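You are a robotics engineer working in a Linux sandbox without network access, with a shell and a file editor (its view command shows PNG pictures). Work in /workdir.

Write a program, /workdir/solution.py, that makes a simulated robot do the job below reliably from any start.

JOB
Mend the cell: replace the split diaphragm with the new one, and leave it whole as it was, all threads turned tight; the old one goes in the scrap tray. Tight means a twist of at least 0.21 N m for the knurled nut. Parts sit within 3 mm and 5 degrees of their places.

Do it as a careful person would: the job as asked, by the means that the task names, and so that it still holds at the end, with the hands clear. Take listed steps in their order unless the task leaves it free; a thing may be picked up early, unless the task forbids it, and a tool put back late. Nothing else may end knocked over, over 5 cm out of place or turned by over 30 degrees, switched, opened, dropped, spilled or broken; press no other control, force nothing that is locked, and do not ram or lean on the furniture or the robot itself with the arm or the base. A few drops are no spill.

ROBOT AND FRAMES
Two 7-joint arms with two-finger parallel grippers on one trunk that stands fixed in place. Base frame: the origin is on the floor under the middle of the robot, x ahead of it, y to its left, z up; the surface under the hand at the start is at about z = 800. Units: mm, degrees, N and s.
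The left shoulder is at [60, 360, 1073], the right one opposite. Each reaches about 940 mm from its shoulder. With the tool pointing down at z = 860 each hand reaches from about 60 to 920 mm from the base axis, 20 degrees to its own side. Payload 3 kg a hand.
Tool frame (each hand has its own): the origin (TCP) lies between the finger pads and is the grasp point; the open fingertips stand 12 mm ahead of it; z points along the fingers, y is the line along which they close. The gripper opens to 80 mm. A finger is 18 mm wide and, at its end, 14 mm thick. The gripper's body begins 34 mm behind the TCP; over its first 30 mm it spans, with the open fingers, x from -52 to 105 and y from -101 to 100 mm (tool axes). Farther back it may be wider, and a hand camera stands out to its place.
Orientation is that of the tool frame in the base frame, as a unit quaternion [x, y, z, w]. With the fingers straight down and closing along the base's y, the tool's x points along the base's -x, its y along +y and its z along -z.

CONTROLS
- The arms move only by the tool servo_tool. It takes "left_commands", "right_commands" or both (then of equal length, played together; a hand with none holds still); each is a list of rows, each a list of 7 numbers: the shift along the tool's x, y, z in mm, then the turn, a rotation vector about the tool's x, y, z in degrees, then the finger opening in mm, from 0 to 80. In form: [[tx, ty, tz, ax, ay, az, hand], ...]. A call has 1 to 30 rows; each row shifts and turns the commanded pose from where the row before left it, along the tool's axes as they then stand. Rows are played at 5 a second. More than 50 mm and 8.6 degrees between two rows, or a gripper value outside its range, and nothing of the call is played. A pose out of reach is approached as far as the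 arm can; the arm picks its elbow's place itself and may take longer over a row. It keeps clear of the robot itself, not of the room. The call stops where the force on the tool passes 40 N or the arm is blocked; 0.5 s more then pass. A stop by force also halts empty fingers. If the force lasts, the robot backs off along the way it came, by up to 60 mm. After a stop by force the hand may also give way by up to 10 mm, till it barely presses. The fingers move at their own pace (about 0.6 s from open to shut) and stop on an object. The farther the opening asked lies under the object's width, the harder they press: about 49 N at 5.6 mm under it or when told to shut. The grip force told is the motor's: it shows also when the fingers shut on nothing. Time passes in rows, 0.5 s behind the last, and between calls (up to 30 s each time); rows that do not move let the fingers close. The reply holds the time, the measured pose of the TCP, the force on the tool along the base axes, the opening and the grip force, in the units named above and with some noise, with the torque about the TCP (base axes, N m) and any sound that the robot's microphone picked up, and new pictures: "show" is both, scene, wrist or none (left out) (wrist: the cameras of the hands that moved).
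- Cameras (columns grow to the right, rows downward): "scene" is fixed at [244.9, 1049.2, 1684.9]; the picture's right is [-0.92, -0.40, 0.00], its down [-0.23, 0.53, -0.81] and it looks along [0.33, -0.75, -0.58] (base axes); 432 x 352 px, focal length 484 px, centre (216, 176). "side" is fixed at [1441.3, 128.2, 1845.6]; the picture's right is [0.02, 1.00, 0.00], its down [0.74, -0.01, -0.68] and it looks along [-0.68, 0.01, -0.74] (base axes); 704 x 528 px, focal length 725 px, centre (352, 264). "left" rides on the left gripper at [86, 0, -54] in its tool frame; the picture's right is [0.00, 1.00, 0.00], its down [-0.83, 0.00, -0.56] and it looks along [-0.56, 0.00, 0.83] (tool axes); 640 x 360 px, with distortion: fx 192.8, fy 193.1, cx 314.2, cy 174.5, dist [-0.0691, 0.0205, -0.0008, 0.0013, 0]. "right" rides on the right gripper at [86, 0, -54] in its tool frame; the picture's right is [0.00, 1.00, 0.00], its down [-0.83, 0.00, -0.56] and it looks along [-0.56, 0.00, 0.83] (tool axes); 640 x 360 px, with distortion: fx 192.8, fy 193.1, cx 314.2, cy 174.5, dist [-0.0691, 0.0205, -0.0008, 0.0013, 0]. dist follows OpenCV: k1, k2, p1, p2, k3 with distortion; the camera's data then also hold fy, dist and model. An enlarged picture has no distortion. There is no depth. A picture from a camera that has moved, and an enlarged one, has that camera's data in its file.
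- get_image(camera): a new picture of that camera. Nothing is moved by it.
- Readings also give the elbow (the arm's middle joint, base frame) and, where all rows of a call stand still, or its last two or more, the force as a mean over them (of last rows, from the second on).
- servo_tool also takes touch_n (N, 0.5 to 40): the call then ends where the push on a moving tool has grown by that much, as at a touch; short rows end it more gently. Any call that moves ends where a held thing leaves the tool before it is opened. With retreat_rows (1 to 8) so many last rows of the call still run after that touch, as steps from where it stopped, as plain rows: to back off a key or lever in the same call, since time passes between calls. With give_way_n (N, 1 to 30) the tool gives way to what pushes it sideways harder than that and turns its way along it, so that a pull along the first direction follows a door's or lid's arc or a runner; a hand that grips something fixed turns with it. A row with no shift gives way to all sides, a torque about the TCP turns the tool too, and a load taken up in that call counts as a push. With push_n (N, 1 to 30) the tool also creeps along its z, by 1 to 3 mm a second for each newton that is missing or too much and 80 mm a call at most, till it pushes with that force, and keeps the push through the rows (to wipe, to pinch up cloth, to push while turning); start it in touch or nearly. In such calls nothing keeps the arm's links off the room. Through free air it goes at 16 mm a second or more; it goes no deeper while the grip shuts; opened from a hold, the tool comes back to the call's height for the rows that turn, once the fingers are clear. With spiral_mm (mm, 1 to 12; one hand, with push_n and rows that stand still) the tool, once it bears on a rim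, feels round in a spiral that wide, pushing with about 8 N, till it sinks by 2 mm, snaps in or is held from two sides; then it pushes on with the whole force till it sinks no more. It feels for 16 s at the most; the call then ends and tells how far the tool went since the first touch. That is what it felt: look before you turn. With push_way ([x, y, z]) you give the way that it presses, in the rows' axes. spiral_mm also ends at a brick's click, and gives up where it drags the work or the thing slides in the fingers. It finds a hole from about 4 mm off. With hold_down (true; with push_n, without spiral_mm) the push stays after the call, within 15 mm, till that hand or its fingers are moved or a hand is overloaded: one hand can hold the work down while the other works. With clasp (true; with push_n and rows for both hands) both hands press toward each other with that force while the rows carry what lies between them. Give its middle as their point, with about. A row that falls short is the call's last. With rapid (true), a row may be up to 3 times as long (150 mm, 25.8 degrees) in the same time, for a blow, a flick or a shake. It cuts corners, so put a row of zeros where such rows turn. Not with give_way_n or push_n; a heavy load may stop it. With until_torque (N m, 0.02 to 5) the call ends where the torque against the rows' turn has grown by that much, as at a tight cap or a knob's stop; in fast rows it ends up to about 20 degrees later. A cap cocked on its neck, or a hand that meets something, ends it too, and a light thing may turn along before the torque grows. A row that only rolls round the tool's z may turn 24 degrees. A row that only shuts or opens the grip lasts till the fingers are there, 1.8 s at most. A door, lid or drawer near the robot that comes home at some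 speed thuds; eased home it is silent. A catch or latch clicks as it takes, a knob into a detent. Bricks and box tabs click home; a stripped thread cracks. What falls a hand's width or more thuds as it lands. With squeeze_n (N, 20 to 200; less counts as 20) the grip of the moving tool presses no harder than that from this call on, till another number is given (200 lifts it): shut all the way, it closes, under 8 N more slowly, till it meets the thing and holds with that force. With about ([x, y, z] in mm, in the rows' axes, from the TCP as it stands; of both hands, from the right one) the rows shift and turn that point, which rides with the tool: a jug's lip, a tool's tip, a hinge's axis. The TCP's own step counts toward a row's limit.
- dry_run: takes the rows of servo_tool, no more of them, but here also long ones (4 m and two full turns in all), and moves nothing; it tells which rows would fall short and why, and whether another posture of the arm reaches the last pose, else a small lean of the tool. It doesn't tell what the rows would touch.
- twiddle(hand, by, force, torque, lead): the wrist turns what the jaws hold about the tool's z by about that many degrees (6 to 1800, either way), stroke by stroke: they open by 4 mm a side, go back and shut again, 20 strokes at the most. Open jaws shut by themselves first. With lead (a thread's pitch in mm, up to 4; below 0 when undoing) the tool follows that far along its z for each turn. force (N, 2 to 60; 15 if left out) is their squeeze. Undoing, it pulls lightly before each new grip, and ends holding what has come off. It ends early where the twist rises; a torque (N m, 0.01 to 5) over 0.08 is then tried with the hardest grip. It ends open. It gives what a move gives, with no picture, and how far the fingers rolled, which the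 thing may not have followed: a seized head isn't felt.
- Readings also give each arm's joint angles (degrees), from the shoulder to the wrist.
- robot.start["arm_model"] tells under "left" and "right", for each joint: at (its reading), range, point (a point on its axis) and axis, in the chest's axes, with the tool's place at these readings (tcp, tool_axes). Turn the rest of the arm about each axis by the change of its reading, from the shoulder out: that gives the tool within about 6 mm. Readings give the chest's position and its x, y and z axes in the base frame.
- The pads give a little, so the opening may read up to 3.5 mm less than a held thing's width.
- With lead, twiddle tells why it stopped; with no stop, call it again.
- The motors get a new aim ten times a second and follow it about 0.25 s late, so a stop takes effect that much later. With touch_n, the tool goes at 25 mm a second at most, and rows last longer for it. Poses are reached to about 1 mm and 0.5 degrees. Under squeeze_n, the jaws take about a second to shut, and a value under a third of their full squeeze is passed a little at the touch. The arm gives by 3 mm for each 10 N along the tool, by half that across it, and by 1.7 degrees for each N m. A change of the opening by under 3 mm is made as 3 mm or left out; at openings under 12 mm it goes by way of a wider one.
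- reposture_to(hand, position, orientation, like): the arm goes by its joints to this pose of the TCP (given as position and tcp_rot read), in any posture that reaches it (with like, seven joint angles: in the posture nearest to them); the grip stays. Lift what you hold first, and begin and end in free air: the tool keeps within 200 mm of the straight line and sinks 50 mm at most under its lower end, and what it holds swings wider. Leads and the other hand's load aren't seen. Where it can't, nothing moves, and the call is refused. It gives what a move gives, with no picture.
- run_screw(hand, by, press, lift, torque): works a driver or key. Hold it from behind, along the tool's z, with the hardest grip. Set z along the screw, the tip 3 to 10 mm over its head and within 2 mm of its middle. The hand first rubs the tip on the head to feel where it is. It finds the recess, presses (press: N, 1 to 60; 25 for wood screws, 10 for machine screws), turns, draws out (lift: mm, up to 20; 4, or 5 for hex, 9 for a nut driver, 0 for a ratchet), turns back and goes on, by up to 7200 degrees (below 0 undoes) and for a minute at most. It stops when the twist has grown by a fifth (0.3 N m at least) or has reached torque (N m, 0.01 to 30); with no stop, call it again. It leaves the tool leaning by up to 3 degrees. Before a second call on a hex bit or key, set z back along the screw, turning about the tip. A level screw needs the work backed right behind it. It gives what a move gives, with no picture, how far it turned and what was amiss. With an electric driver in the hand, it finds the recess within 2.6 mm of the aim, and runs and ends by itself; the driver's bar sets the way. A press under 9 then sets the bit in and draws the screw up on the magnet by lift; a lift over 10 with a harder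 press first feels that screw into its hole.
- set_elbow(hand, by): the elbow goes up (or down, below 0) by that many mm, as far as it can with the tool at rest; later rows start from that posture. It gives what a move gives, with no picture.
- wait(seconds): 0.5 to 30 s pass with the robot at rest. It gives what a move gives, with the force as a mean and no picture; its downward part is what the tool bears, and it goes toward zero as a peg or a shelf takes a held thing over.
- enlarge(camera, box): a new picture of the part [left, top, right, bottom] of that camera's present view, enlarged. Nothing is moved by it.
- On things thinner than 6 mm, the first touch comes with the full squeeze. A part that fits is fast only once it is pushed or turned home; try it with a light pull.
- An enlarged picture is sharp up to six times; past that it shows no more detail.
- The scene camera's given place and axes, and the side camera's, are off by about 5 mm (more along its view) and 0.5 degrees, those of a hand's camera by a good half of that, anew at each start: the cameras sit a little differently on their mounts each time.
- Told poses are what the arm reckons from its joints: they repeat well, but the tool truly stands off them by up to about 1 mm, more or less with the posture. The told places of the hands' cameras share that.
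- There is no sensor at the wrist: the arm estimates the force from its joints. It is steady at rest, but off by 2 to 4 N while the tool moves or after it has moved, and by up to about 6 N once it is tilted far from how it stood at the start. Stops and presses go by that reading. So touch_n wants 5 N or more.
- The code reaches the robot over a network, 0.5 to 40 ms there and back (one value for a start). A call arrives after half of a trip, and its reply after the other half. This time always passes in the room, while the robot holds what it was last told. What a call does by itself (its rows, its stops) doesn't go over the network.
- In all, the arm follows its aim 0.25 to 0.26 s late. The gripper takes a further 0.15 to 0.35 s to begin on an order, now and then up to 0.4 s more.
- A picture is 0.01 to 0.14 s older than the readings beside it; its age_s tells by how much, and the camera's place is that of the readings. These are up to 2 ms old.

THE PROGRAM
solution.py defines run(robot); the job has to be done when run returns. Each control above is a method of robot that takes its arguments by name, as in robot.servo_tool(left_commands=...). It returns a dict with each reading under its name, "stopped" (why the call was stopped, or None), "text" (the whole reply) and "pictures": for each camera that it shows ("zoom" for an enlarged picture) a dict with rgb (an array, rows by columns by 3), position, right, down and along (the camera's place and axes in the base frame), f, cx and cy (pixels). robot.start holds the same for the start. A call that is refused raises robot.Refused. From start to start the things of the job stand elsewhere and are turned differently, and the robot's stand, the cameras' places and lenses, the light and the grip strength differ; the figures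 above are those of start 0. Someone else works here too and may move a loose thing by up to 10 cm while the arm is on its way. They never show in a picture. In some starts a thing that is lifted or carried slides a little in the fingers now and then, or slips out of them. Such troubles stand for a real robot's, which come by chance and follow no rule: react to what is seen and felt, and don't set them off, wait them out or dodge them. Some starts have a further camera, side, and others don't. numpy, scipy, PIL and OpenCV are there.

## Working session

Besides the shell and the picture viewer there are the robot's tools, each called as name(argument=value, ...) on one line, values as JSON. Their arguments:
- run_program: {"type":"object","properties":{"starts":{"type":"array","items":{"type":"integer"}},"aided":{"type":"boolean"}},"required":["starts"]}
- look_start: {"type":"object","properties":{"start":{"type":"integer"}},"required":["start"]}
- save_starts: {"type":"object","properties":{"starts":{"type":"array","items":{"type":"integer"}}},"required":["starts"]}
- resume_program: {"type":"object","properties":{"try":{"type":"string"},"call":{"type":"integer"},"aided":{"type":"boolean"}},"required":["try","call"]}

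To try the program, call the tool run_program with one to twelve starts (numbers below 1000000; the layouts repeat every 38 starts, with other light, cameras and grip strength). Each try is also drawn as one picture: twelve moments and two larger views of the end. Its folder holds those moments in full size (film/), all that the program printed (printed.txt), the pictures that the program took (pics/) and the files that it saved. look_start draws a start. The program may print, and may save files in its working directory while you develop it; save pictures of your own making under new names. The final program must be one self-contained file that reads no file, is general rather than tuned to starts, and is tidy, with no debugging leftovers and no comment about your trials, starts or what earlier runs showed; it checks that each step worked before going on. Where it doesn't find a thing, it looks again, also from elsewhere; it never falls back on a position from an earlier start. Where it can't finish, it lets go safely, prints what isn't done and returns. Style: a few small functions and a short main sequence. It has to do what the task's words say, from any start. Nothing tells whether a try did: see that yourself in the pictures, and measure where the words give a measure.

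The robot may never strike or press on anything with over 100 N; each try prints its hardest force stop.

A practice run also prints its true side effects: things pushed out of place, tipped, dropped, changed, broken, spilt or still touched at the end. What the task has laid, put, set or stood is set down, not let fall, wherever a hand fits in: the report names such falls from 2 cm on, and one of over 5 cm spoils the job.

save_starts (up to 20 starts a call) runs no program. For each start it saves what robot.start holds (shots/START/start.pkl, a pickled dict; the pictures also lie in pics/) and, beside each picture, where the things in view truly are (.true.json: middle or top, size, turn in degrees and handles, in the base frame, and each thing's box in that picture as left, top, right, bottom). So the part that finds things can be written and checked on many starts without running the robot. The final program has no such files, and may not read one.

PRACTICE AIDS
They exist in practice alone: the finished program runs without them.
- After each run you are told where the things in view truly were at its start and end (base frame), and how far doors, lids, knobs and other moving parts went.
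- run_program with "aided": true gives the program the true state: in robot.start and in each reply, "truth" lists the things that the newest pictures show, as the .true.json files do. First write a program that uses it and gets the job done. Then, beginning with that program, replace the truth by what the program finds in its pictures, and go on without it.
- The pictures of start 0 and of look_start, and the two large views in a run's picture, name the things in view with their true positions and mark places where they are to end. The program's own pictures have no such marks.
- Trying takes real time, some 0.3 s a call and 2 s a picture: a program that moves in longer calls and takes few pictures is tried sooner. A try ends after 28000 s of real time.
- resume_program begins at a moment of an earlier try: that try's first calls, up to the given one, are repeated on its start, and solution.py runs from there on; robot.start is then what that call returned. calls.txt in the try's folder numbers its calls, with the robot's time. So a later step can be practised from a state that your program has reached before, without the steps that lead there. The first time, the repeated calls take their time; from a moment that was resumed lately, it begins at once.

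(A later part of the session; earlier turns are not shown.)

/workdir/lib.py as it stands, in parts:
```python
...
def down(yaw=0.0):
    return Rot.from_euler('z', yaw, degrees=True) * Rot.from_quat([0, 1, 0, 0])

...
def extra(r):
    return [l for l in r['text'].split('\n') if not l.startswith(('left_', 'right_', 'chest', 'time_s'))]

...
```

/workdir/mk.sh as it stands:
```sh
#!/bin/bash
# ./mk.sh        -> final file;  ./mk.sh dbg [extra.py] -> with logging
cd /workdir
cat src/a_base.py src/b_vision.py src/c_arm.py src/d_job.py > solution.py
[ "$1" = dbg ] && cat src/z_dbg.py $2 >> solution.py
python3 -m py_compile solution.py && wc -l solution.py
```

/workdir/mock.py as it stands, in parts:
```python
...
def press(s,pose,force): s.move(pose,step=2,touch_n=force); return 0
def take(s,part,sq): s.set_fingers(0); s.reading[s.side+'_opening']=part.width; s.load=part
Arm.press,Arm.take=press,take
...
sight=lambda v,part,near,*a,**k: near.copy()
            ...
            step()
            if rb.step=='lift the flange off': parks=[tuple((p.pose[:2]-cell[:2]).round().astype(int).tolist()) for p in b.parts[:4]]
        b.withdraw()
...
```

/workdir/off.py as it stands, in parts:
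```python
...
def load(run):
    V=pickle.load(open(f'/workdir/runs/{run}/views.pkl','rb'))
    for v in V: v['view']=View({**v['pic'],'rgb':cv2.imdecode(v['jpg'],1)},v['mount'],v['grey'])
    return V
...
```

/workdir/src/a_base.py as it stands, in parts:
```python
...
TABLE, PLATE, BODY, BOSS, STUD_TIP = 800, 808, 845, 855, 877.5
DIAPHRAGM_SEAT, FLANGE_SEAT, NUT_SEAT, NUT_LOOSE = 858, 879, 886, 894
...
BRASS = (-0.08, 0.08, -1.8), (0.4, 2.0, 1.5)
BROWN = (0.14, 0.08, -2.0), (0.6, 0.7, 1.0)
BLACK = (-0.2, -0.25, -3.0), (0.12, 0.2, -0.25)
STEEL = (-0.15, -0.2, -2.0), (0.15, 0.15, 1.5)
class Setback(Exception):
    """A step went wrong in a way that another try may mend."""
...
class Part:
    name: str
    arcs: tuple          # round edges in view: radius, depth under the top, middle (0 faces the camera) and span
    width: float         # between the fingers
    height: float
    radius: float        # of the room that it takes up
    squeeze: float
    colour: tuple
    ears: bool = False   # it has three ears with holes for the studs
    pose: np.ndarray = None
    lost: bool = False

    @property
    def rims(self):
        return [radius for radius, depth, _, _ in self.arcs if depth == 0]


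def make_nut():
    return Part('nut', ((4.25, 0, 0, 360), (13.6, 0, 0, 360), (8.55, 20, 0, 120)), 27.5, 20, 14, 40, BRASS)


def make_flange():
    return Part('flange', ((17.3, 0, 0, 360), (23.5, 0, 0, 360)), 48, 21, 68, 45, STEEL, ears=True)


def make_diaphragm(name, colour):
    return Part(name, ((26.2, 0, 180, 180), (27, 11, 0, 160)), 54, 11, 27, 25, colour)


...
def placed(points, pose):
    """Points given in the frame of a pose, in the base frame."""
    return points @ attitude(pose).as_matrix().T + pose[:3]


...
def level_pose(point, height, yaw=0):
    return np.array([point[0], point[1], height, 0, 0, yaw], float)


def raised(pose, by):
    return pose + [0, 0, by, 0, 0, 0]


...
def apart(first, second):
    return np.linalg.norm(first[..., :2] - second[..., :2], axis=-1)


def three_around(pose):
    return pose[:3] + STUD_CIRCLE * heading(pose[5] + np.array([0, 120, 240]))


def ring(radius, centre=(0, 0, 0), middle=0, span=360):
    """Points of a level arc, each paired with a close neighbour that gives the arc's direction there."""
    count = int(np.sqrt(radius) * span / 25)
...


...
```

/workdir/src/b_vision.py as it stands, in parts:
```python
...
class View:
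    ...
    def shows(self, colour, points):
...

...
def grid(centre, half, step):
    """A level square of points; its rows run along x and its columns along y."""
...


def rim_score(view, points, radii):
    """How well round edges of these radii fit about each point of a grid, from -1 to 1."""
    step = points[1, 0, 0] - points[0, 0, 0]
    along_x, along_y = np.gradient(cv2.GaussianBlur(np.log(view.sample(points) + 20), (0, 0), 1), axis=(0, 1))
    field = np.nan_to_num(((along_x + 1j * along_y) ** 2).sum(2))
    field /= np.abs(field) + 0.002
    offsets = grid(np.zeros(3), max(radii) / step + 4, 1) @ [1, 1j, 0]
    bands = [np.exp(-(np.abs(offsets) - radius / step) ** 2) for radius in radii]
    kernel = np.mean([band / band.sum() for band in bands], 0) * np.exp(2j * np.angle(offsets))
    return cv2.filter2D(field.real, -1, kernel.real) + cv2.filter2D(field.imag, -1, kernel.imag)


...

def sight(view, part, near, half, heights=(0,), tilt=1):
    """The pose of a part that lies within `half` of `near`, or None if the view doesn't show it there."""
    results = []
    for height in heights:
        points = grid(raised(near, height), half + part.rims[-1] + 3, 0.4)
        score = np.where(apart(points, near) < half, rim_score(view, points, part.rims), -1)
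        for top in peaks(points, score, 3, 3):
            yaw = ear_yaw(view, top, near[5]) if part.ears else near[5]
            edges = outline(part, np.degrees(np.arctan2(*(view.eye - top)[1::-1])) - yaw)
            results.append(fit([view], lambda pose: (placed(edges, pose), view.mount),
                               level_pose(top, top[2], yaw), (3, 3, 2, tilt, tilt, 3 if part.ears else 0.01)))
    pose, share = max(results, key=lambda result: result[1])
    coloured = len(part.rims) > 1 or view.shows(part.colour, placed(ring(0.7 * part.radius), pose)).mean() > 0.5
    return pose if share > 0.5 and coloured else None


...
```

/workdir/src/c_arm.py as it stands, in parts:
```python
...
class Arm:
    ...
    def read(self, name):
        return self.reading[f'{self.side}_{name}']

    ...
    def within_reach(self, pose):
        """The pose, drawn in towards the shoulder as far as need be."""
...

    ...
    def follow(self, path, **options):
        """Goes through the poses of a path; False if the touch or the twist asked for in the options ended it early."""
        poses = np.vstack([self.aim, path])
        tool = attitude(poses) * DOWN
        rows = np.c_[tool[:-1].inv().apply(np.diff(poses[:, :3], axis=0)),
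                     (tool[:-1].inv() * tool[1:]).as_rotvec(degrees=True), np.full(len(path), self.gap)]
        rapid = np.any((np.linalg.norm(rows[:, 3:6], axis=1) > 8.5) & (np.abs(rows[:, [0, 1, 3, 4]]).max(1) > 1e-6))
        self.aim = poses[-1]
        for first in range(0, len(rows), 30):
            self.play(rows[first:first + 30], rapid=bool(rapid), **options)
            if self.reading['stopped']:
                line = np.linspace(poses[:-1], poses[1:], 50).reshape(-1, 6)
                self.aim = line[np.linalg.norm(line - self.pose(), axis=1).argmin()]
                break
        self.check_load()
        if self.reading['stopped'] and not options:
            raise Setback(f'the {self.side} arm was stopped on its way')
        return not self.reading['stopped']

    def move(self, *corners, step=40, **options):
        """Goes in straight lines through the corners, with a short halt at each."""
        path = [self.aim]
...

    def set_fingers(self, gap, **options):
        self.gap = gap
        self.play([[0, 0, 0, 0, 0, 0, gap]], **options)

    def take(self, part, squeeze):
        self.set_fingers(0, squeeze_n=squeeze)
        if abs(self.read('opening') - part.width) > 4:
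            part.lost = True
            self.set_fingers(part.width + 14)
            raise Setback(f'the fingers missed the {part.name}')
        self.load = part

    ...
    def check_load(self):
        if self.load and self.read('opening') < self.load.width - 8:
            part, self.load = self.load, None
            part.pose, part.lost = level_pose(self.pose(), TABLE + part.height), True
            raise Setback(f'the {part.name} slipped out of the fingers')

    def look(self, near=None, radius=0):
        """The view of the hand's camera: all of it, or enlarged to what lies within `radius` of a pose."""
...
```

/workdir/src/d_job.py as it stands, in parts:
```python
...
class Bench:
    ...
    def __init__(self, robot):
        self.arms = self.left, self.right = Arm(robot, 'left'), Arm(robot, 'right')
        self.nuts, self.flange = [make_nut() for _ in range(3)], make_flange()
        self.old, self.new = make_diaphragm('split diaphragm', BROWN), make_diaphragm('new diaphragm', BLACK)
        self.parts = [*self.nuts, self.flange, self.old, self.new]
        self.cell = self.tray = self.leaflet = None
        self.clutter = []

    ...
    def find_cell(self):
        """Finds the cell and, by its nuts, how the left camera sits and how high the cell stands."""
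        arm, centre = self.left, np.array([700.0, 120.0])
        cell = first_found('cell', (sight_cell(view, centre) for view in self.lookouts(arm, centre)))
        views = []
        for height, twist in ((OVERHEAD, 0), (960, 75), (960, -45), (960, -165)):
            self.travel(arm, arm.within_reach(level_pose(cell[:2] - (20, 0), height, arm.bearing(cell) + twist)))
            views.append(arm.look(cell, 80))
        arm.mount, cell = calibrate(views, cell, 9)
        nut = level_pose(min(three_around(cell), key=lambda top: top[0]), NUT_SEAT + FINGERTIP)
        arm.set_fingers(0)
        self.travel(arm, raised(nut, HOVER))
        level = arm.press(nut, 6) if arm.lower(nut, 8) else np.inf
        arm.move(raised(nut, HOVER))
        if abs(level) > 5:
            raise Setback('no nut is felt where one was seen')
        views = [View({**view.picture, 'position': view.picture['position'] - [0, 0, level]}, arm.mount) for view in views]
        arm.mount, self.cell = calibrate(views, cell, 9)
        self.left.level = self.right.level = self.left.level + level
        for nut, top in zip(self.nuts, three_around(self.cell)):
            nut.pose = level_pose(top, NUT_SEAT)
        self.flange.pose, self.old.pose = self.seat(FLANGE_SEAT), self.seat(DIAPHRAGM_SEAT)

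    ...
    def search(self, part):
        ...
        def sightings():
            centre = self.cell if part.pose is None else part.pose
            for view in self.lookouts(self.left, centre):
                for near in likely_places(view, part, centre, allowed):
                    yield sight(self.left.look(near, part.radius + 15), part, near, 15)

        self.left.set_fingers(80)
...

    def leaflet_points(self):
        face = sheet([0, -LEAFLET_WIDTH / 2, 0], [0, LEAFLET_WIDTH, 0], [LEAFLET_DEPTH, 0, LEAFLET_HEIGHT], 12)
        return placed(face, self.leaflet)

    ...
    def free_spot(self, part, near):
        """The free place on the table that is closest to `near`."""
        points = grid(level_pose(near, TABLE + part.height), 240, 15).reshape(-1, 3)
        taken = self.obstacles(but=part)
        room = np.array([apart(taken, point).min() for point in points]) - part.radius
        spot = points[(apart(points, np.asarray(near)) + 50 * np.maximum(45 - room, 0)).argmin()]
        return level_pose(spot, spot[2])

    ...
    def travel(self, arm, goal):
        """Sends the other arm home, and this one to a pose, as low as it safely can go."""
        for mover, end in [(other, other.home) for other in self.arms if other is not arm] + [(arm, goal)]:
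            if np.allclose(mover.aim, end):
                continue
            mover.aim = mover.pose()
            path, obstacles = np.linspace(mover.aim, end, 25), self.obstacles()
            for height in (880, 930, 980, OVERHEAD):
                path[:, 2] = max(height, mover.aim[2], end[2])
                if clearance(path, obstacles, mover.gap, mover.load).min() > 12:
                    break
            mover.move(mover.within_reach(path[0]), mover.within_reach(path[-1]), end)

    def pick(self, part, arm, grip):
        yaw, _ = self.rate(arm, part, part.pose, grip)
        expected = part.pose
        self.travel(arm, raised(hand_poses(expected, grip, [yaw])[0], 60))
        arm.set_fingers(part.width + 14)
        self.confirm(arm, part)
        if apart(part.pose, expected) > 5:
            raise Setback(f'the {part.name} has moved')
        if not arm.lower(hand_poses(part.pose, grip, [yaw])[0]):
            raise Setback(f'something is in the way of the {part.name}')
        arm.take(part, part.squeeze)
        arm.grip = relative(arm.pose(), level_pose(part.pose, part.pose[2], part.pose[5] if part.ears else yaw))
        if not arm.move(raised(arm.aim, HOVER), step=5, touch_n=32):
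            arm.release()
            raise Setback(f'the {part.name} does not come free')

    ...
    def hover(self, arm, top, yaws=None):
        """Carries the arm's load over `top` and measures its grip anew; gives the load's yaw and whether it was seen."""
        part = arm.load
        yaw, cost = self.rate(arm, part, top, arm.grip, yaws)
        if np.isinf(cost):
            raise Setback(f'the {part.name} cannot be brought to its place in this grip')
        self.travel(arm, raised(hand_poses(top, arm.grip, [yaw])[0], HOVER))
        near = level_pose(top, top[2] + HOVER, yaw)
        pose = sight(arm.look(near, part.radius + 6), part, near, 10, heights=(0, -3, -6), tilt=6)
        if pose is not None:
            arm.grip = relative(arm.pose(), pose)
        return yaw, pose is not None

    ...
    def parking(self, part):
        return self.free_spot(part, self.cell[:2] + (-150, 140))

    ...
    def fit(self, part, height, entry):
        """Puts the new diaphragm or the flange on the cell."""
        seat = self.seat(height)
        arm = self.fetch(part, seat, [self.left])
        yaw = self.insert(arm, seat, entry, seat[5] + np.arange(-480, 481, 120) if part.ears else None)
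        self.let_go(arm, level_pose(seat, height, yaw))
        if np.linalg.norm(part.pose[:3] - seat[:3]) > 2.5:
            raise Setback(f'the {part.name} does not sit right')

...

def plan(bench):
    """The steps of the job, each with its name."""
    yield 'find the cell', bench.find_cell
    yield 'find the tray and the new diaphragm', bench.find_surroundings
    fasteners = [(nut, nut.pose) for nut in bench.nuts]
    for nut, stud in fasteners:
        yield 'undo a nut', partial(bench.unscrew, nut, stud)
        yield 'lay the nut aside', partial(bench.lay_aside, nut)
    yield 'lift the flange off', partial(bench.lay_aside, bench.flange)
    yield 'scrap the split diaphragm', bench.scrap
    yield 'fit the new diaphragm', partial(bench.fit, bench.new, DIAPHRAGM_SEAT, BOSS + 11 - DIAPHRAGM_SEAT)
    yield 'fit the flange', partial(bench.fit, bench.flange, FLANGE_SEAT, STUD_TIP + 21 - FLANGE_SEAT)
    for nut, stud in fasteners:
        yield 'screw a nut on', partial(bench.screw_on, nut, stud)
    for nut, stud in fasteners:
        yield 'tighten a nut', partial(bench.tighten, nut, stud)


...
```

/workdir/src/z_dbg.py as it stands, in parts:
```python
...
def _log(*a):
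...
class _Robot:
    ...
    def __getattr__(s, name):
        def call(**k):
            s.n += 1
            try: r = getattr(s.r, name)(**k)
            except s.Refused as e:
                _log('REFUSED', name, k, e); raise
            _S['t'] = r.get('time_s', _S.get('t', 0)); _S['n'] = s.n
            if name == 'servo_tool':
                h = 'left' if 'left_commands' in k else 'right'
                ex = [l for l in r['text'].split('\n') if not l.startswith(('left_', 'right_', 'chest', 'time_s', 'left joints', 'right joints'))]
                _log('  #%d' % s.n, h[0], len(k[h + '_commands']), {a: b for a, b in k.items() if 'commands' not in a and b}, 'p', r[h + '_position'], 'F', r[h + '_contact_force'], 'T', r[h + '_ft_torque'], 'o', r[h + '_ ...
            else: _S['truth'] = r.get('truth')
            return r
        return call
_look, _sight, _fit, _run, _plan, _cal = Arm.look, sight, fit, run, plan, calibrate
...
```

```bash
cd /workdir && python3 - <<'E'
import re
def sub(f,a,b,n=1):
    s=open(f).read(); assert s.count(a)>=1,(f,a); open(f,'w').write(s.replace(a,b) if n==0 else s.replace(a,b,n))
A,B,C,D='src/a_base.py','src/b_vision.py','src/c_arm.py','src/d_job.py'
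sub(A,"(8.55, 20, 0, 120)), 27.5, 20, 14, 40, BRASS)","(13.8, 12, 0, 140)), 27.5, 20, 14, BRASS)")
sub(A,"48, 21, 68, 45, STEEL, ears=True)","48, 21, 68, STEEL, ears=True)")
sub(A,"""def make_diaphragm(name, colour):
    return Part(name, ((26.2, 0, 180, 180), (27, 11, 0, 160)), 54, 11, 27, 25, colour)""","""def make_diaphragm(name, colour, soft):
    return Part(name, ((26.2, 0, 180, 180), (27, 11, 0, 160)), 54, 11, 27, colour, soft=soft)""")
sub(A,"    squeeze: float\n","")
sub(A,"    pose: np.ndarray = None\n","    soft: bool = False   # it turns oval between the fingers\n    pose: np.ndarray = None\n")
sub(B,"step = points[1, 0, 0] - points[0, 0, 0]\n    along_x","step = np.linalg.norm(points[1, 0] - points[0, 0])\n    along_x")
sub(B,'''def sight(view, part, near, half, heights=(0,), tilt=1):
    """The pose of a part that lies within `half` of `near`, or None if the view doesn't show it there."""
    results = []
    for height in heights:
        points = grid(raised(near, height), half + part.rims[-1] + 3, 0.4)
''','''def sight(view, part, near, half, heights=(0,), tilt=1, oval=1):
    """The pose of a part that lies within `half` of `near`, or None if the view doesn't show it there."""
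    results = []
    for height in heights:
        points = grid(np.zeros(3), half + part.rims[-1] + 3, 0.4) * [1, oval, 1]
        points = placed(points, level_pose(near, near[2] + height, near[5] * (oval < 1)))
''')
sub(B,"[1::-1])) - yaw)\n","[1::-1])) - yaw) * [1, oval, 1]\n")
sub(B,'''    coloured = len(part.rims) > 1 or view.shows(part.colour, placed(ring(0.7 * part.radius), pose)).mean() > 0.5
    return pose if share > 0.5 and coloured else None
''','''    return pose if share > 0.55 else None
''')
sub(C,'''            raise Setback(f'the {self.side} arm was stopped on its way')
''','''            raise Setback(f'the {self.side} arm was stopped on its way')
        if np.linalg.norm(self.pose()[:3] - self.aim[:3]) > 15 and not self.reading['stopped']:
            self.aim = self.pose()
            raise Setback(f'the {self.side} arm fell short')
''')
sub(C,'''    def take(self, part, squeeze):
        self.set_fingers(0, squeeze_n=squeeze)
        if abs(self.read('opening') - part.width) > 4:
''','''    def feels(self, part):
        return self.read('gripper_force') > 1 and (part.soft or abs(self.read('opening') - part.width) < 4)

    def take(self, part, squeeze=45):
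        self.set_fingers(part.width - 9, squeeze_n=squeeze)
        if not self.feels(part):
''')
sub(C,"if self.load and self.read('opening') < self.load.width - 8:","if self.load and not self.feels(self.load):")
sub(C,"level_pose(self.pose(), TABLE + part.height), True","level_pose(self.pose(), TABLE + part.height, part.pose[5]), True")
sub(C,'''    def set_fingers(self''','''    def untwist(self):
        """Lifts an elbow that has swung out, and unwinds a shoulder that has gone round towards its stop."""
        if abs(self.read('joint angles')[2]) > 30:
            self.reading = self.robot.set_elbow(hand=self.side, by=300)
        self.aim = self.pose()
        if abs(self.read('joint angles')[2]) > 90:
            self.move(self.within_reach(level_pose(self.aim, self.home[2], self.aim[5])))
            self.reading = self.robot.reposture_to(hand=self.side, position=self.home[:3].tolist(), orientation=[0, 1, 0, 0],
                                                   like=self.robot.start[f'{self.side}_joint angles'])
            self.aim = self.pose()

    def set_fingers(self''')
sub(D,"make_diaphragm('split diaphragm', BROWN), make_diaphragm('new diaphragm', BLACK)","make_diaphragm('split diaphragm', BROWN, False), make_diaphragm('new diaphragm', BLACK, True)")
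sub(D,"            mover.aim = mover.pose()\n","            mover.untwist()\n")
sub(D,"arm.take(part, part.squeeze)","arm.take(part)")
sub(D,'''        pose = sight(arm.look(near, part.radius + 6), part, near, 10, heights=(0, -3, -6), tilt=6)
''','''        oval = (arm.read('opening') + 1) / part.width if part.soft else 1
        pose = sight(arm.look(near, part.radius + 6), part, near, 10, heights=(0, -3, -6), tilt=6, oval=oval)
''')
sub(D,'''                    yield sight(self.left.look(near, part.radius + 15), part, near, 15)
''','''                    close = self.left.look(near, part.radius + 15)
                    pose = sight(close, part, near, 15)
                    if pose is not None and close.shows(part.colour, placed(ring(0.35 * part.width), pose)).mean() > 0.3:
                        yield pose
''')
sub(D,'''        spot = points[(apart(points, np.asarray(near)) + 50 * np.maximum(45 - room, 0)).argmin()]
''','''        cramped = 50 * np.maximum(45 - room, 0) + 3 * np.maximum(530 - apart(points, self.left.shoulder), 0)
        spot = points[(apart(points, np.asarray(near)) + cramped).argmin()]
''')
sub(D,"self.cell[:2] + (-150, 140)","self.cell[:2] + (-90, 140)")
sub(D,"np.arange(-480, 481, 120)","np.arange(-360, 361, 360)")
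sub(D,"    fasteners = [(nut, nut.pose) for nut in bench.nuts]\n","    fasteners = list(zip(bench.nuts, bench.studs()))\n")
sub(D,'''        for nut, top in zip(self.nuts, three_around(self.cell)):
            nut.pose = level_pose(top, NUT_SEAT)
''','''        for nut, stud in zip(self.nuts, self.studs()):
            nut.pose = stud
''')
sub(D,'''    def leaflet_points(self):''','''    def studs(self):
        """The poses of the nuts when they are run down."""
        return [level_pose(top, NUT_SEAT) for top in three_around(self.cell)]

    def leaflet_points(self):''')
Z='src/z_dbg.py'
sub(Z,"            else: _S['truth'] = r.get('truth')\n","""            elif name in ('set_elbow', 'reposture_to', 'wait'):
                h = k.get('hand', 'left'); _log('  #%d' % s.n, name, h[0], 'p', r[h + '_position'], 'F', r[h + '_contact_force'], 'T', r[h + '_ft_torque'], 'j', np.round(r[h + '_joint angles']).astype(int).tolist())
            else: _S['truth'] = r.get('truth')
""")
s=open(Z).read()
i=s.index('def plan(bench):')
s=s[:i]+'''_RESUME = None
def _state(bench, index):
    return dict(index=index, n=_S['n'], start={**bench.left.robot.start, 'truth': None, 'pictures': {h: {**p, 'rgb': cv2.imencode('.png', np.full(p['rgb'].shape, getattr(bench, h).grey, np.uint8))[1]} for h, p in bench.left.robot.start['pictures'].items() if h in ('left', 'right')}},
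        bench={k: getattr(bench, k) for k in ('cell', 'tray', 'leaflet', 'clutter')}, parts=[(p.pose, p.lost) for p in bench.parts],
        arms=[dict(level=a.level, mount=a.mount, grey=a.grey, aim=a.aim, gap=a.gap, grip=a.grip, reading={k: v for k, v in a.reading.items() if k not in ('pictures', 'truth')}, load=bench.parts.index(a.load) if a.load else None) for a in bench.arms])
def plan(bench):
    _S['bench'] = bench
    if _RESUME:
        vars(bench).update(_RESUME['bench'])
        for p, (p.pose, p.lost) in zip(bench.parts, _RESUME['parts']): pass
        for a, d in zip(bench.arms, _RESUME['arms']):
            vars(a).update(d); a.load = None if d['load'] is None else bench.parts[d['load']]
    for index, (name, step) in enumerate(_plan(bench)):
        if _RESUME and index <= _RESUME['index']: continue
        _log('=====', name, 'call', _S.get('n'))
        def logged(step=step):
            try: return step()
            except Setback as e:
                _log('SETBACK', e); raise
        yield name, logged
        if 'tray' in name: _log('tray', bench.tray, 'leaflet', bench.leaflet, 'new', bench.new.pose, 'level', bench.left.level)
        _pk.dump(_state(bench, index), open('state_%d.pkl' % _S['n'], 'wb'))
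def run(robot):
    robot = _Robot(robot)
    if _RESUME:
        robot.start, robot.n = _RESUME['start'], _RESUME['n']; _S['n'] = robot.n
        for p in robot.start['pictures'].values(): p['rgb'] = cv2.imdecode(p['rgb'], 1)
    try: _run(robot)
    except Exception: print(_tb.format_exc()); _log(_tb.format_exc())
    finally: _pk.dump(_V, open('views.pkl', 'wb'))
'''
open(Z,'w').write(s)
open('rs.sh','w').write('''#!/bin/bash
# ./rs.sh RUN CALL [extra.py]: a debug build that goes on from a saved state
cd /workdir
python3 -c "
import base64,zlib,sys
print('import base64 as _b, zlib as _z\\n_RESUME = _pk.loads(_z.decompress(_b.b64decode(%r)))' % base64.b64encode(zlib.compress(open('runs/$1/state_$2.pkl','rb').read())))" > /tmp/resume.py
./mk.sh dbg "/tmp/resume.py $3"
''')
sub('mock.py',"def take(s,part,sq): s.set_fingers(0); s.reading[s.side+'_opening']=part.width; s.load=part","def take(s,part,sq=45): s.set_fingers(0); s.load=part\nArm.feels=lambda s,p:True\nArm.untwist=lambda s:None")
sub('mock.py',"parks=[tuple((p.pose[:2]-cell[:2]).round().astype(int).tolist()) for p in b.parts[:4]]","parks=[tuple((p.pose[:2]-cell[:2]).round().astype(int).tolist()) for p in b.parts[:4]]; pickle.dump([p.pose for p in b.parts[:4]],open(f'/tmp/park{st}.pkl','wb'))")
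E
chmod +x rs.sh; (python3 mock.py $(seq 0 18) > /tmp/mock1.txt &  python3 mock.py $(seq 19 37) > /tmp/mock2.txt; wait); cat /tmp/mock1.txt /tmp/mock2.txt | cut -c1-230
```

```text
0 ok t=601 ['spl:l0@12', 'new:l-6@-53'] [] over -0 leaf 20 ('fit the new diaphragm',) [(-90, 155), (-150, 110), (-15, 155), (-135, 275)] 3s
1 ok t=617 ['spl:r0@24', 'new:l-6@-41'] [] over -25 leaf 40 ('find the tray and the new diaphragm',) [(-75, 155), (0, 155), (-60, 230), (60, 275)] 2s
2 ok t=602 ['spl:l12@-42', 'new:l0@48'] [] over -0 leaf 40 ('find the tray and the new diaphragm',) [(-90, 140), (-165, 140), (-90, 215), (30, 260)] 2s
3 ok t=617 ['spl:r0@24', 'new:l0@-18'] [] over -8 leaf 11 ('screw a nut on',) [(-90, 155), (-15, 155), (-75, 230), (-210, -40)] 3s
4 ok t=616 ['spl:r0@24', 'new:l0@0'] [] over -1 leaf 40 ('find the tray and the new diaphragm',) [(-90, 155), (-135, 95), (-15, 155), (-60, 290)] 2s
5 ok t=616 ['spl:r0@23', 'new:l0@30'] [] over -1 leaf 40 ('find the tray and the new diaphragm',) [(-90, 155), (-150, 110), (-15, 155), (-90, 290)] 2s
6 ok t=600 ['spl:l0@12', 'new:l0@0'] [] over -1 leaf 40 ('find the tray and the new diaphragm',) [(-90, 155), (-15, 155), (-90, 230), (30, 275)] 2s
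7 ok t=602 ['spl:l0@12', 'new:l12@0'] [] over -0 leaf 40 ('find the tray and the new diaphragm',) [(-90, 140), (-165, 140), (-90, 215), (-210, 260)] 2s
8 ok t=616 ['spl:r0@18', 'new:l0@36'] [] over -0 leaf 37 ('fit the new diaphragm',) [(-60, 155), (-45, 230), (15, 155), (75, 275)] 2s
9 ok t=697 ['spl:r6@24', 'new:r0@0', 'new:l0@0', 'nut:l5@0'] [(5, 108)] over 4 leaf 40 ('find the tray and the new diaphragm',) [(-90, 155), (-150, 110), (-15, 155), (-135, 275)] 3s
10 ok t=618 ['spl:r0@30', 'new:l-12@-186'] [] over -0 leaf 4 ('fit the new diaphragm',) [(-75, 155), (0, 155), (-60, 230), (45, 305)] 2s
11 ok t=616 ['spl:r6@24', 'new:l0@-36'] [] over -0 leaf 12 ('screw a nut on',) [(-90, 155), (-150, 110), (-15, 155), (-135, 275)] 3s
12 ok t=602 ['spl:l0@30', 'new:l0@6'] [] over -27 leaf 9 ('screw a nut on',) [(-60, 155), (-45, 230), (15, 155), (0, 350)] 3s
13 ok t=642 ['spl:r0@24', 'new:r6@12', 'new:l0@0'] [] over -0 leaf 12 ('screw a nut on',) [(-90, 155), (-15, 155), (-90, 230), (-15, 335)] 3s
14 ok t=603 ['spl:l0@18', 'new:l0@0'] [] over -0 leaf 11 ('screw a nut on',) [(-60, 155), (-60, 230), (15, 155), (-105, 350)] 3s
15 ok t=617 ['spl:r0@24', 'new:l0@24'] [] over -26 leaf 11 ('screw a nut on',) [(-45, 155), (-30, 230), (30, 155), (-30, 365)] 3s
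16 ok t=603 ['spl:l0@18', 'new:l0@0'] [] over -1 leaf 12 ('screw a nut on',) [(-75, 155), (0, 155), (-60, 230), (-15, 350)] 3s
17 ok t=602 ['spl:l0@12', 'new:l0@-90'] [] over -1 leaf 11 ('screw a nut on',) [(-105, 140), (-30, 155), (-90, 215), (-195, 290)] 3s
18 ok t=603 ['spl:l0@24', 'new:l0@-78'] [] over -0 leaf 12 ('screw a nut on',) [(-90, 155), (-15, 155), (-90, 230), (-15, 335)] 3s
19 ok t=606 ['spl:l0@18', 'new:l-12@-155'] [] over -0 leaf 12 ('screw a nut on',) [(-90, 155), (-15, 155), (-90, 230), (-15, 335)] 3s
20 ok t=600 ['spl:l12@-48', 'new:l0@84'] [] over -1 leaf 8 ('scrap the split diaphragm',) [(-90, 155), (-150, 110), (-15, 155), (-165, 260)] 3s
21 ok t=617 ['spl:r0@24', 'new:l0@0'] [] over -0 leaf 40 ('find the tray and the new diaphragm',) [(-90, 155), (-15, 155), (-75, 230), (45, 275)] 3s
22 ok t=602 ['spl:l0@24', 'new:l0@0'] [] over -4 leaf 11 ('screw a nut on',) [(-60, 155), (-45, 230), (15, 155), (0, 350)] 3s
23 ok t=601 ['spl:l0@18', 'new:l-12@-77'] [] over -0 leaf 9 ('fit the new diaphragm',) [(-30, 155), (-30, 230), (45, 155), (-75, 350)] 3s
24 ok t=600 ['spl:l0@12', 'new:l0@0'] [] over -0 leaf 11 ('screw a nut on',) [(-90, 155), (-150, 110), (-15, 155), (-195, 230)] 3s
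25 ok t=602 ['spl:l0@12', 'new:l0@6'] [] over -0 leaf 40 ('find the tray and the new diaphragm',) [(-90, 155), (-15, 155), (-90, 230), (30, 275)] 3s
26 ok t=615 ['spl:r0@24', 'new:l0@0'] [] over -1 leaf 12 ('screw a nut on',) [(-60, 155), (-45, 230), (15, 155), (-60, 365)] 3s
27 ok t=640 ['spl:r0@30', 'new:r12@54', 'new:l0@0'] [] over -0 leaf 16 ('fit the new diaphragm',) [(-90, 155), (-150, 110), (-15, 155), (-135, 275)] 3s
28 ok t=617 ['spl:r0@18', 'new:l0@0'] [] over -0 leaf 11 ('screw a nut on',) [(-90, 155), (-15, 155), (-135, 215), (-30, 290)] 3s
29 ok t=638 ['spl:l0@12', 'spl:r0@0', 'new:l0@-36'] [] over -0 leaf 12 ('screw a nut on',) [(-90, 155), (-150, 110), (-15, 155), (-165, 260)] 3s
30 ok t=614 ['spl:r0@18', 'new:l0@24'] [] over 2 leaf 12 ('screw a nut on',) [(-90, 155), (-135, 95), (-15, 155), (-135, 275)] 3s
31 ok t=617 ['spl:r0@24', 'new:l6@12'] [] over -1 leaf 11 ('screw a nut on',) [(-90, 155), (-15, 155), (-60, 230), (-210, -10)] 3s
32 ok t=640 ['spl:l0@24', 'new:r12@36', 'new:l0@0'] [] over -0 leaf 12 ('screw a nut on',) [(-90, 155), (-150, 110), (-15, 155), (-135, 275)] 3s
33 ok t=616 ['spl:r0@24', 'new:l0@12'] [] over -11 leaf 28 ('fit the new diaphragm',) [(-75, 155), (0, 155), (-60, 230), (45, 305)] 3s
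34 ok t=602 ['spl:l0@12', 'new:l0@0'] [] over -0 leaf 12 ('screw a nut on',) [(-60, 155), (-60, 230), (15, 155), (-15, 350)] 3s
35 ok t=602 ['spl:l0@12', 'new:l0@90'] [] over -1 leaf 12 ('screw a nut on',) [(-75, 155), (-75, 230), (0, 155), (-30, 350)] 3s
36 ok t=601 ['spl:l0@-23', 'new:l0@18'] [] over -10 leaf 28 ('fit the new diaphragm',) [(-105, 140), (-30, 155), (-75, 215), (45, 260)] 3s
37 ok t=674 ['spl:r0@24', 'new:l0@36', 'nut:l8@0'] [(8, 108)] over 2 leaf 20 ('screw a nut on',) [(-90, 155), (-135, 95), (-15, 155), (-135, 275)] 3s
```

```bash
cd /workdir && python3 - <<'E'
def sub(f,a,b,n=1):
    s=open(f).read(); assert s.count(a)>=1,(f,a); open(f,'w').write(s.replace(a,b) if n==0 else s.replace(a,b,n))
D='src/d_job.py'
sub(D,"for point in points]) - part.radius\n","for point in points]) - max(part.radius + 20, part.width / 2 + 42)\n")
sub(D,"np.maximum(45 - room, 0)","np.maximum(-room, 0)")
sub(D,"240, 15)","240, 10)")
E
(python3 mock.py $(seq 0 18) > /tmp/mock1.txt &  python3 mock.py $(seq 19 37) > /tmp/mock2.txt; wait); cat /tmp/mock1.txt /tmp/mock2.txt | sed -e "s/\['spl.*over/ /" | cut -c1-230
python3 - <<'E'
import pickle,cv2,numpy as np
ims=[]
for s in range(38):
    d=pickle.load(open(f'/workdir/shots/{s}/start.pkl','rb')); P=pickle.load(open(f'/tmp/park{s}.pkl','rb')); best=None
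    for c in ('side','scene'):
        p=d['pictures'][c]; im=np.ascontiguousarray(p['rgb'][...,::-1]); ax=np.array([p['right'],p['down'],p['along']])
        def pr(x): l=(x-p['position'])@ax.T; return l[...,:2]/l[...,2:]*p['f']+[p['cx'],p['cy']]
        for q,r in zip(P,(14,14,14,68)):
            a=np.linspace(0,6.3,30); pts=pr(np.c_[q[0]+r*np.cos(a),q[1]+r*np.sin(a),800+0*a]); cv2.polylines(im,[pts.astype(np.int32)],True,(0,255,0),1)
        c0=pr(np.r_[P[3][:2],800]); w=int(np.ptp(pts[:,0])*2.2)
        M=np.array([[120/w,0,120-c0[0]*120/w],[0,120/w,90-c0[1]*120/w]]); im=cv2.warpAffine(im,M,(240,180)); cv2.putText(im,str(s),(5,20),0,0.6,(0,255,255),2); ims.append(im)
while len(ims)%8: ims.append(ims[0]*0)
cv2.imwrite('/tmp/m.png',np.vstack([np.hstack(ims[i:i+8]) for i in range(0,len(ims),8)]))
E
```

```text
0 ok t=600   -0 leaf 20 ('fit the new diaphragm',) [(-90, 150), (-140, 100), (-20, 150), (-140, 240)] 3s
1 ok t=616   -25 leaf 40 ('find the tray and the new diaphragm',) [(-80, 150), (-10, 150), (-60, 220), (40, 240)] 3s
2 ok t=600   -0 leaf 40 ('find the tray and the new diaphragm',) [(-90, 140), (-160, 140), (-90, 210), (10, 180)] 3s
3 ok t=617   -8 leaf 11 ('screw a nut on',) [(-90, 150), (-20, 150), (-70, 220), (-180, 0)] 3s
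4 ok t=616   -1 leaf 40 ('find the tray and the new diaphragm',) [(-100, 150), (-30, 150), (-140, 90), (-70, 250)] 3s
5 ok t=615   -1 leaf 40 ('find the tray and the new diaphragm',) [(-90, 150), (-140, 100), (-20, 150), (-110, 250)] 3s
6 ok t=600   -1 leaf 40 ('find the tray and the new diaphragm',) [(-90, 150), (-20, 150), (-90, 220), (10, 250)] 3s
7 ok t=599   -0 leaf 40 ('find the tray and the new diaphragm',) [(-90, 140), (-160, 140), (-90, 210), (10, 180)] 3s
8 ok t=615   -0 leaf 37 ('fit the new diaphragm',) [(-60, 150), (-50, 220), (10, 150), (50, 250)] 3s
9 ok t=696   4 leaf 40 ('find the tray and the new diaphragm',) [(-90, 150), (-140, 100), (-20, 150), (-140, 240)] 4s
10 ok t=618   -0 leaf 4 ('fit the new diaphragm',) [(-80, 150), (-10, 150), (-60, 220), (40, 240)] 3s
11 ok t=616   -0 leaf 12 ('screw a nut on',) [(-90, 150), (-150, 110), (-20, 150), (-110, 250)] 3s
12 ok t=601   -27 leaf 9 ('screw a nut on',) [(-60, 150), (-40, 220), (10, 150), (-20, 320)] 3s
13 ok t=641   -0 leaf 12 ('screw a nut on',) [(-90, 150), (-20, 150), (-90, 220), (10, 250)] 4s
14 ok t=600   -0 leaf 11 ('screw a nut on',) [(-60, 150), (-70, 220), (10, 150), (20, 270)] 3s
15 ok t=616   -26 leaf 11 ('screw a nut on',) [(-50, 150), (-30, 220), (20, 150), (-10, 320)] 3s
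16 ok t=600   -1 leaf 12 ('screw a nut on',) [(-70, 150), (-70, 220), (0, 150), (20, 270)] 3s
17 ok t=599   -1 leaf 11 ('screw a nut on',) [(-90, 140), (-160, 140), (-90, 210), (10, 180)] 3s
18 ok t=600   -0 leaf 12 ('screw a nut on',) [(-90, 140), (-90, 210), (-20, 150), (10, 250)] 3s
19 ok t=603   -0 leaf 12 ('screw a nut on',) [(-90, 150), (-20, 150), (-90, 220), (10, 250)] 3s
20 ok t=599   -1 leaf 8 ('scrap the split diaphragm',) [(-90, 150), (-140, 100), (-20, 150), (-140, 240)] 3s
21 ok t=616   -0 leaf 40 ('find the tray and the new diaphragm',) [(-90, 150), (-20, 150), (-80, 220), (20, 250)] 3s
22 ok t=601   -4 leaf 11 ('screw a nut on',) [(-70, 150), (-50, 220), (0, 150), (-30, 320)] 3s
23 ok t=601   -0 leaf 9 ('fit the new diaphragm',) [(-30, 150), (-40, 220), (30, 190), (-60, 320)] 3s
24 ok t=599   -0 leaf 11 ('screw a nut on',) [(-90, 140), (-160, 140), (-90, 210), (10, 180)] 3s
25 ok t=602   -0 leaf 40 ('find the tray and the new diaphragm',) [(-90, 150), (-20, 150), (-90, 220), (10, 250)] 3s
26 ok t=614   -1 leaf 12 ('screw a nut on',) [(-60, 140), (-50, 210), (10, 150), (-30, 310)] 3s
27 ok t=639   -0 leaf 16 ('fit the new diaphragm',) [(-90, 150), (-150, 110), (-20, 150), (-140, 240)] 4s
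28 ok t=616   -0 leaf 11 ('screw a nut on',) [(-100, 150), (-30, 150), (-90, 220), (10, 250)] 3s
29 ok t=638   -0 leaf 12 ('screw a nut on',) [(-90, 150), (-140, 100), (-20, 150), (-140, 240)] 4s
30 ok t=614   2 leaf 12 ('screw a nut on',) [(-100, 150), (-30, 150), (-140, 90), (-80, 250)] 3s
31 ok t=616   -1 leaf 11 ('screw a nut on',) [(-80, 160), (-10, 150), (-140, 70), (-30, 250)] 3s
32 ok t=639   -0 leaf 12 ('screw a nut on',) [(-90, 140), (-160, 140), (-90, 210), (10, 180)] 4s
33 ok t=616   -11 leaf 28 ('fit the new diaphragm',) [(-80, 150), (-10, 150), (-60, 220), (40, 240)] 3s
34 ok t=602   -0 leaf 12 ('screw a nut on',) [(-60, 150), (-60, 220), (10, 150), (-80, 320)] 3s
35 ok t=601   -1 leaf 12 ('screw a nut on',) [(-80, 150), (-10, 150), (-70, 220), (20, 270)] 3s
36 ok t=598   -10 leaf 28 ('fit the new diaphragm',) [(-90, 140), (-80, 210), (-20, 150), (-180, 20)] 3s
37 ok t=673   2 leaf 20 ('screw a nut on',) [(-100, 150), (-30, 150), (-140, 90), (-80, 250)] 3s
```

View /tmp/m.png

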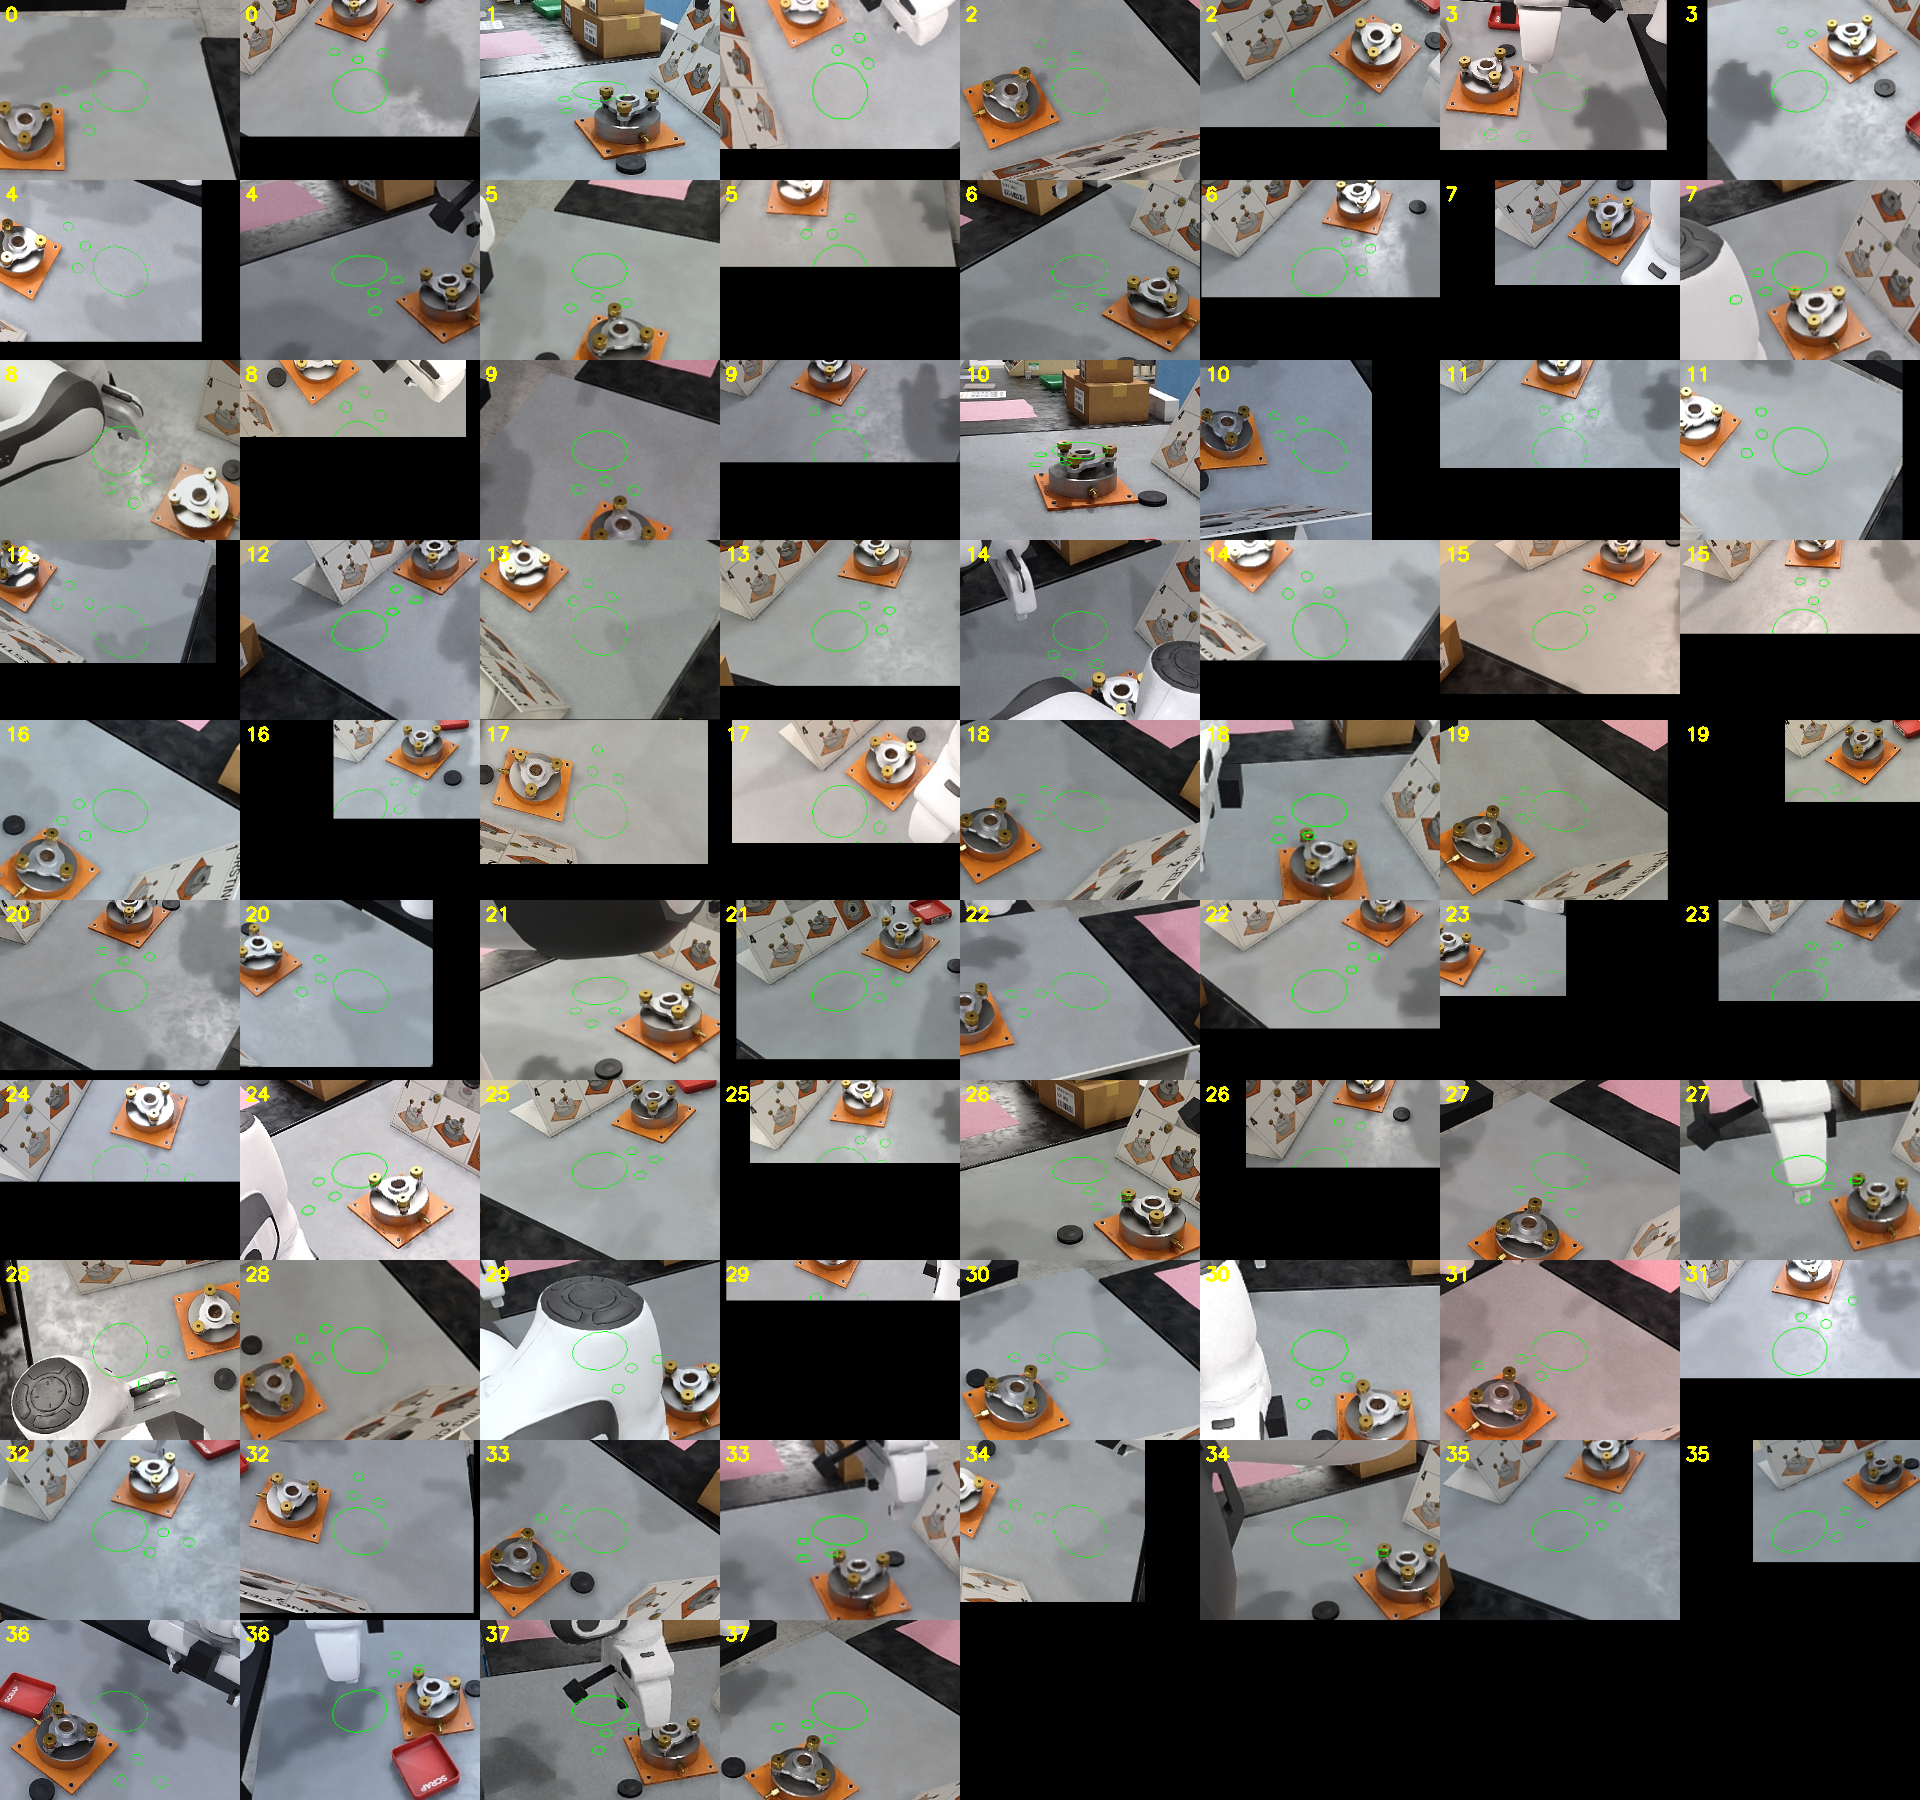

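```bash
cd /workdir && ./mk.sh dbg
```

```text
1033 solution.py
```

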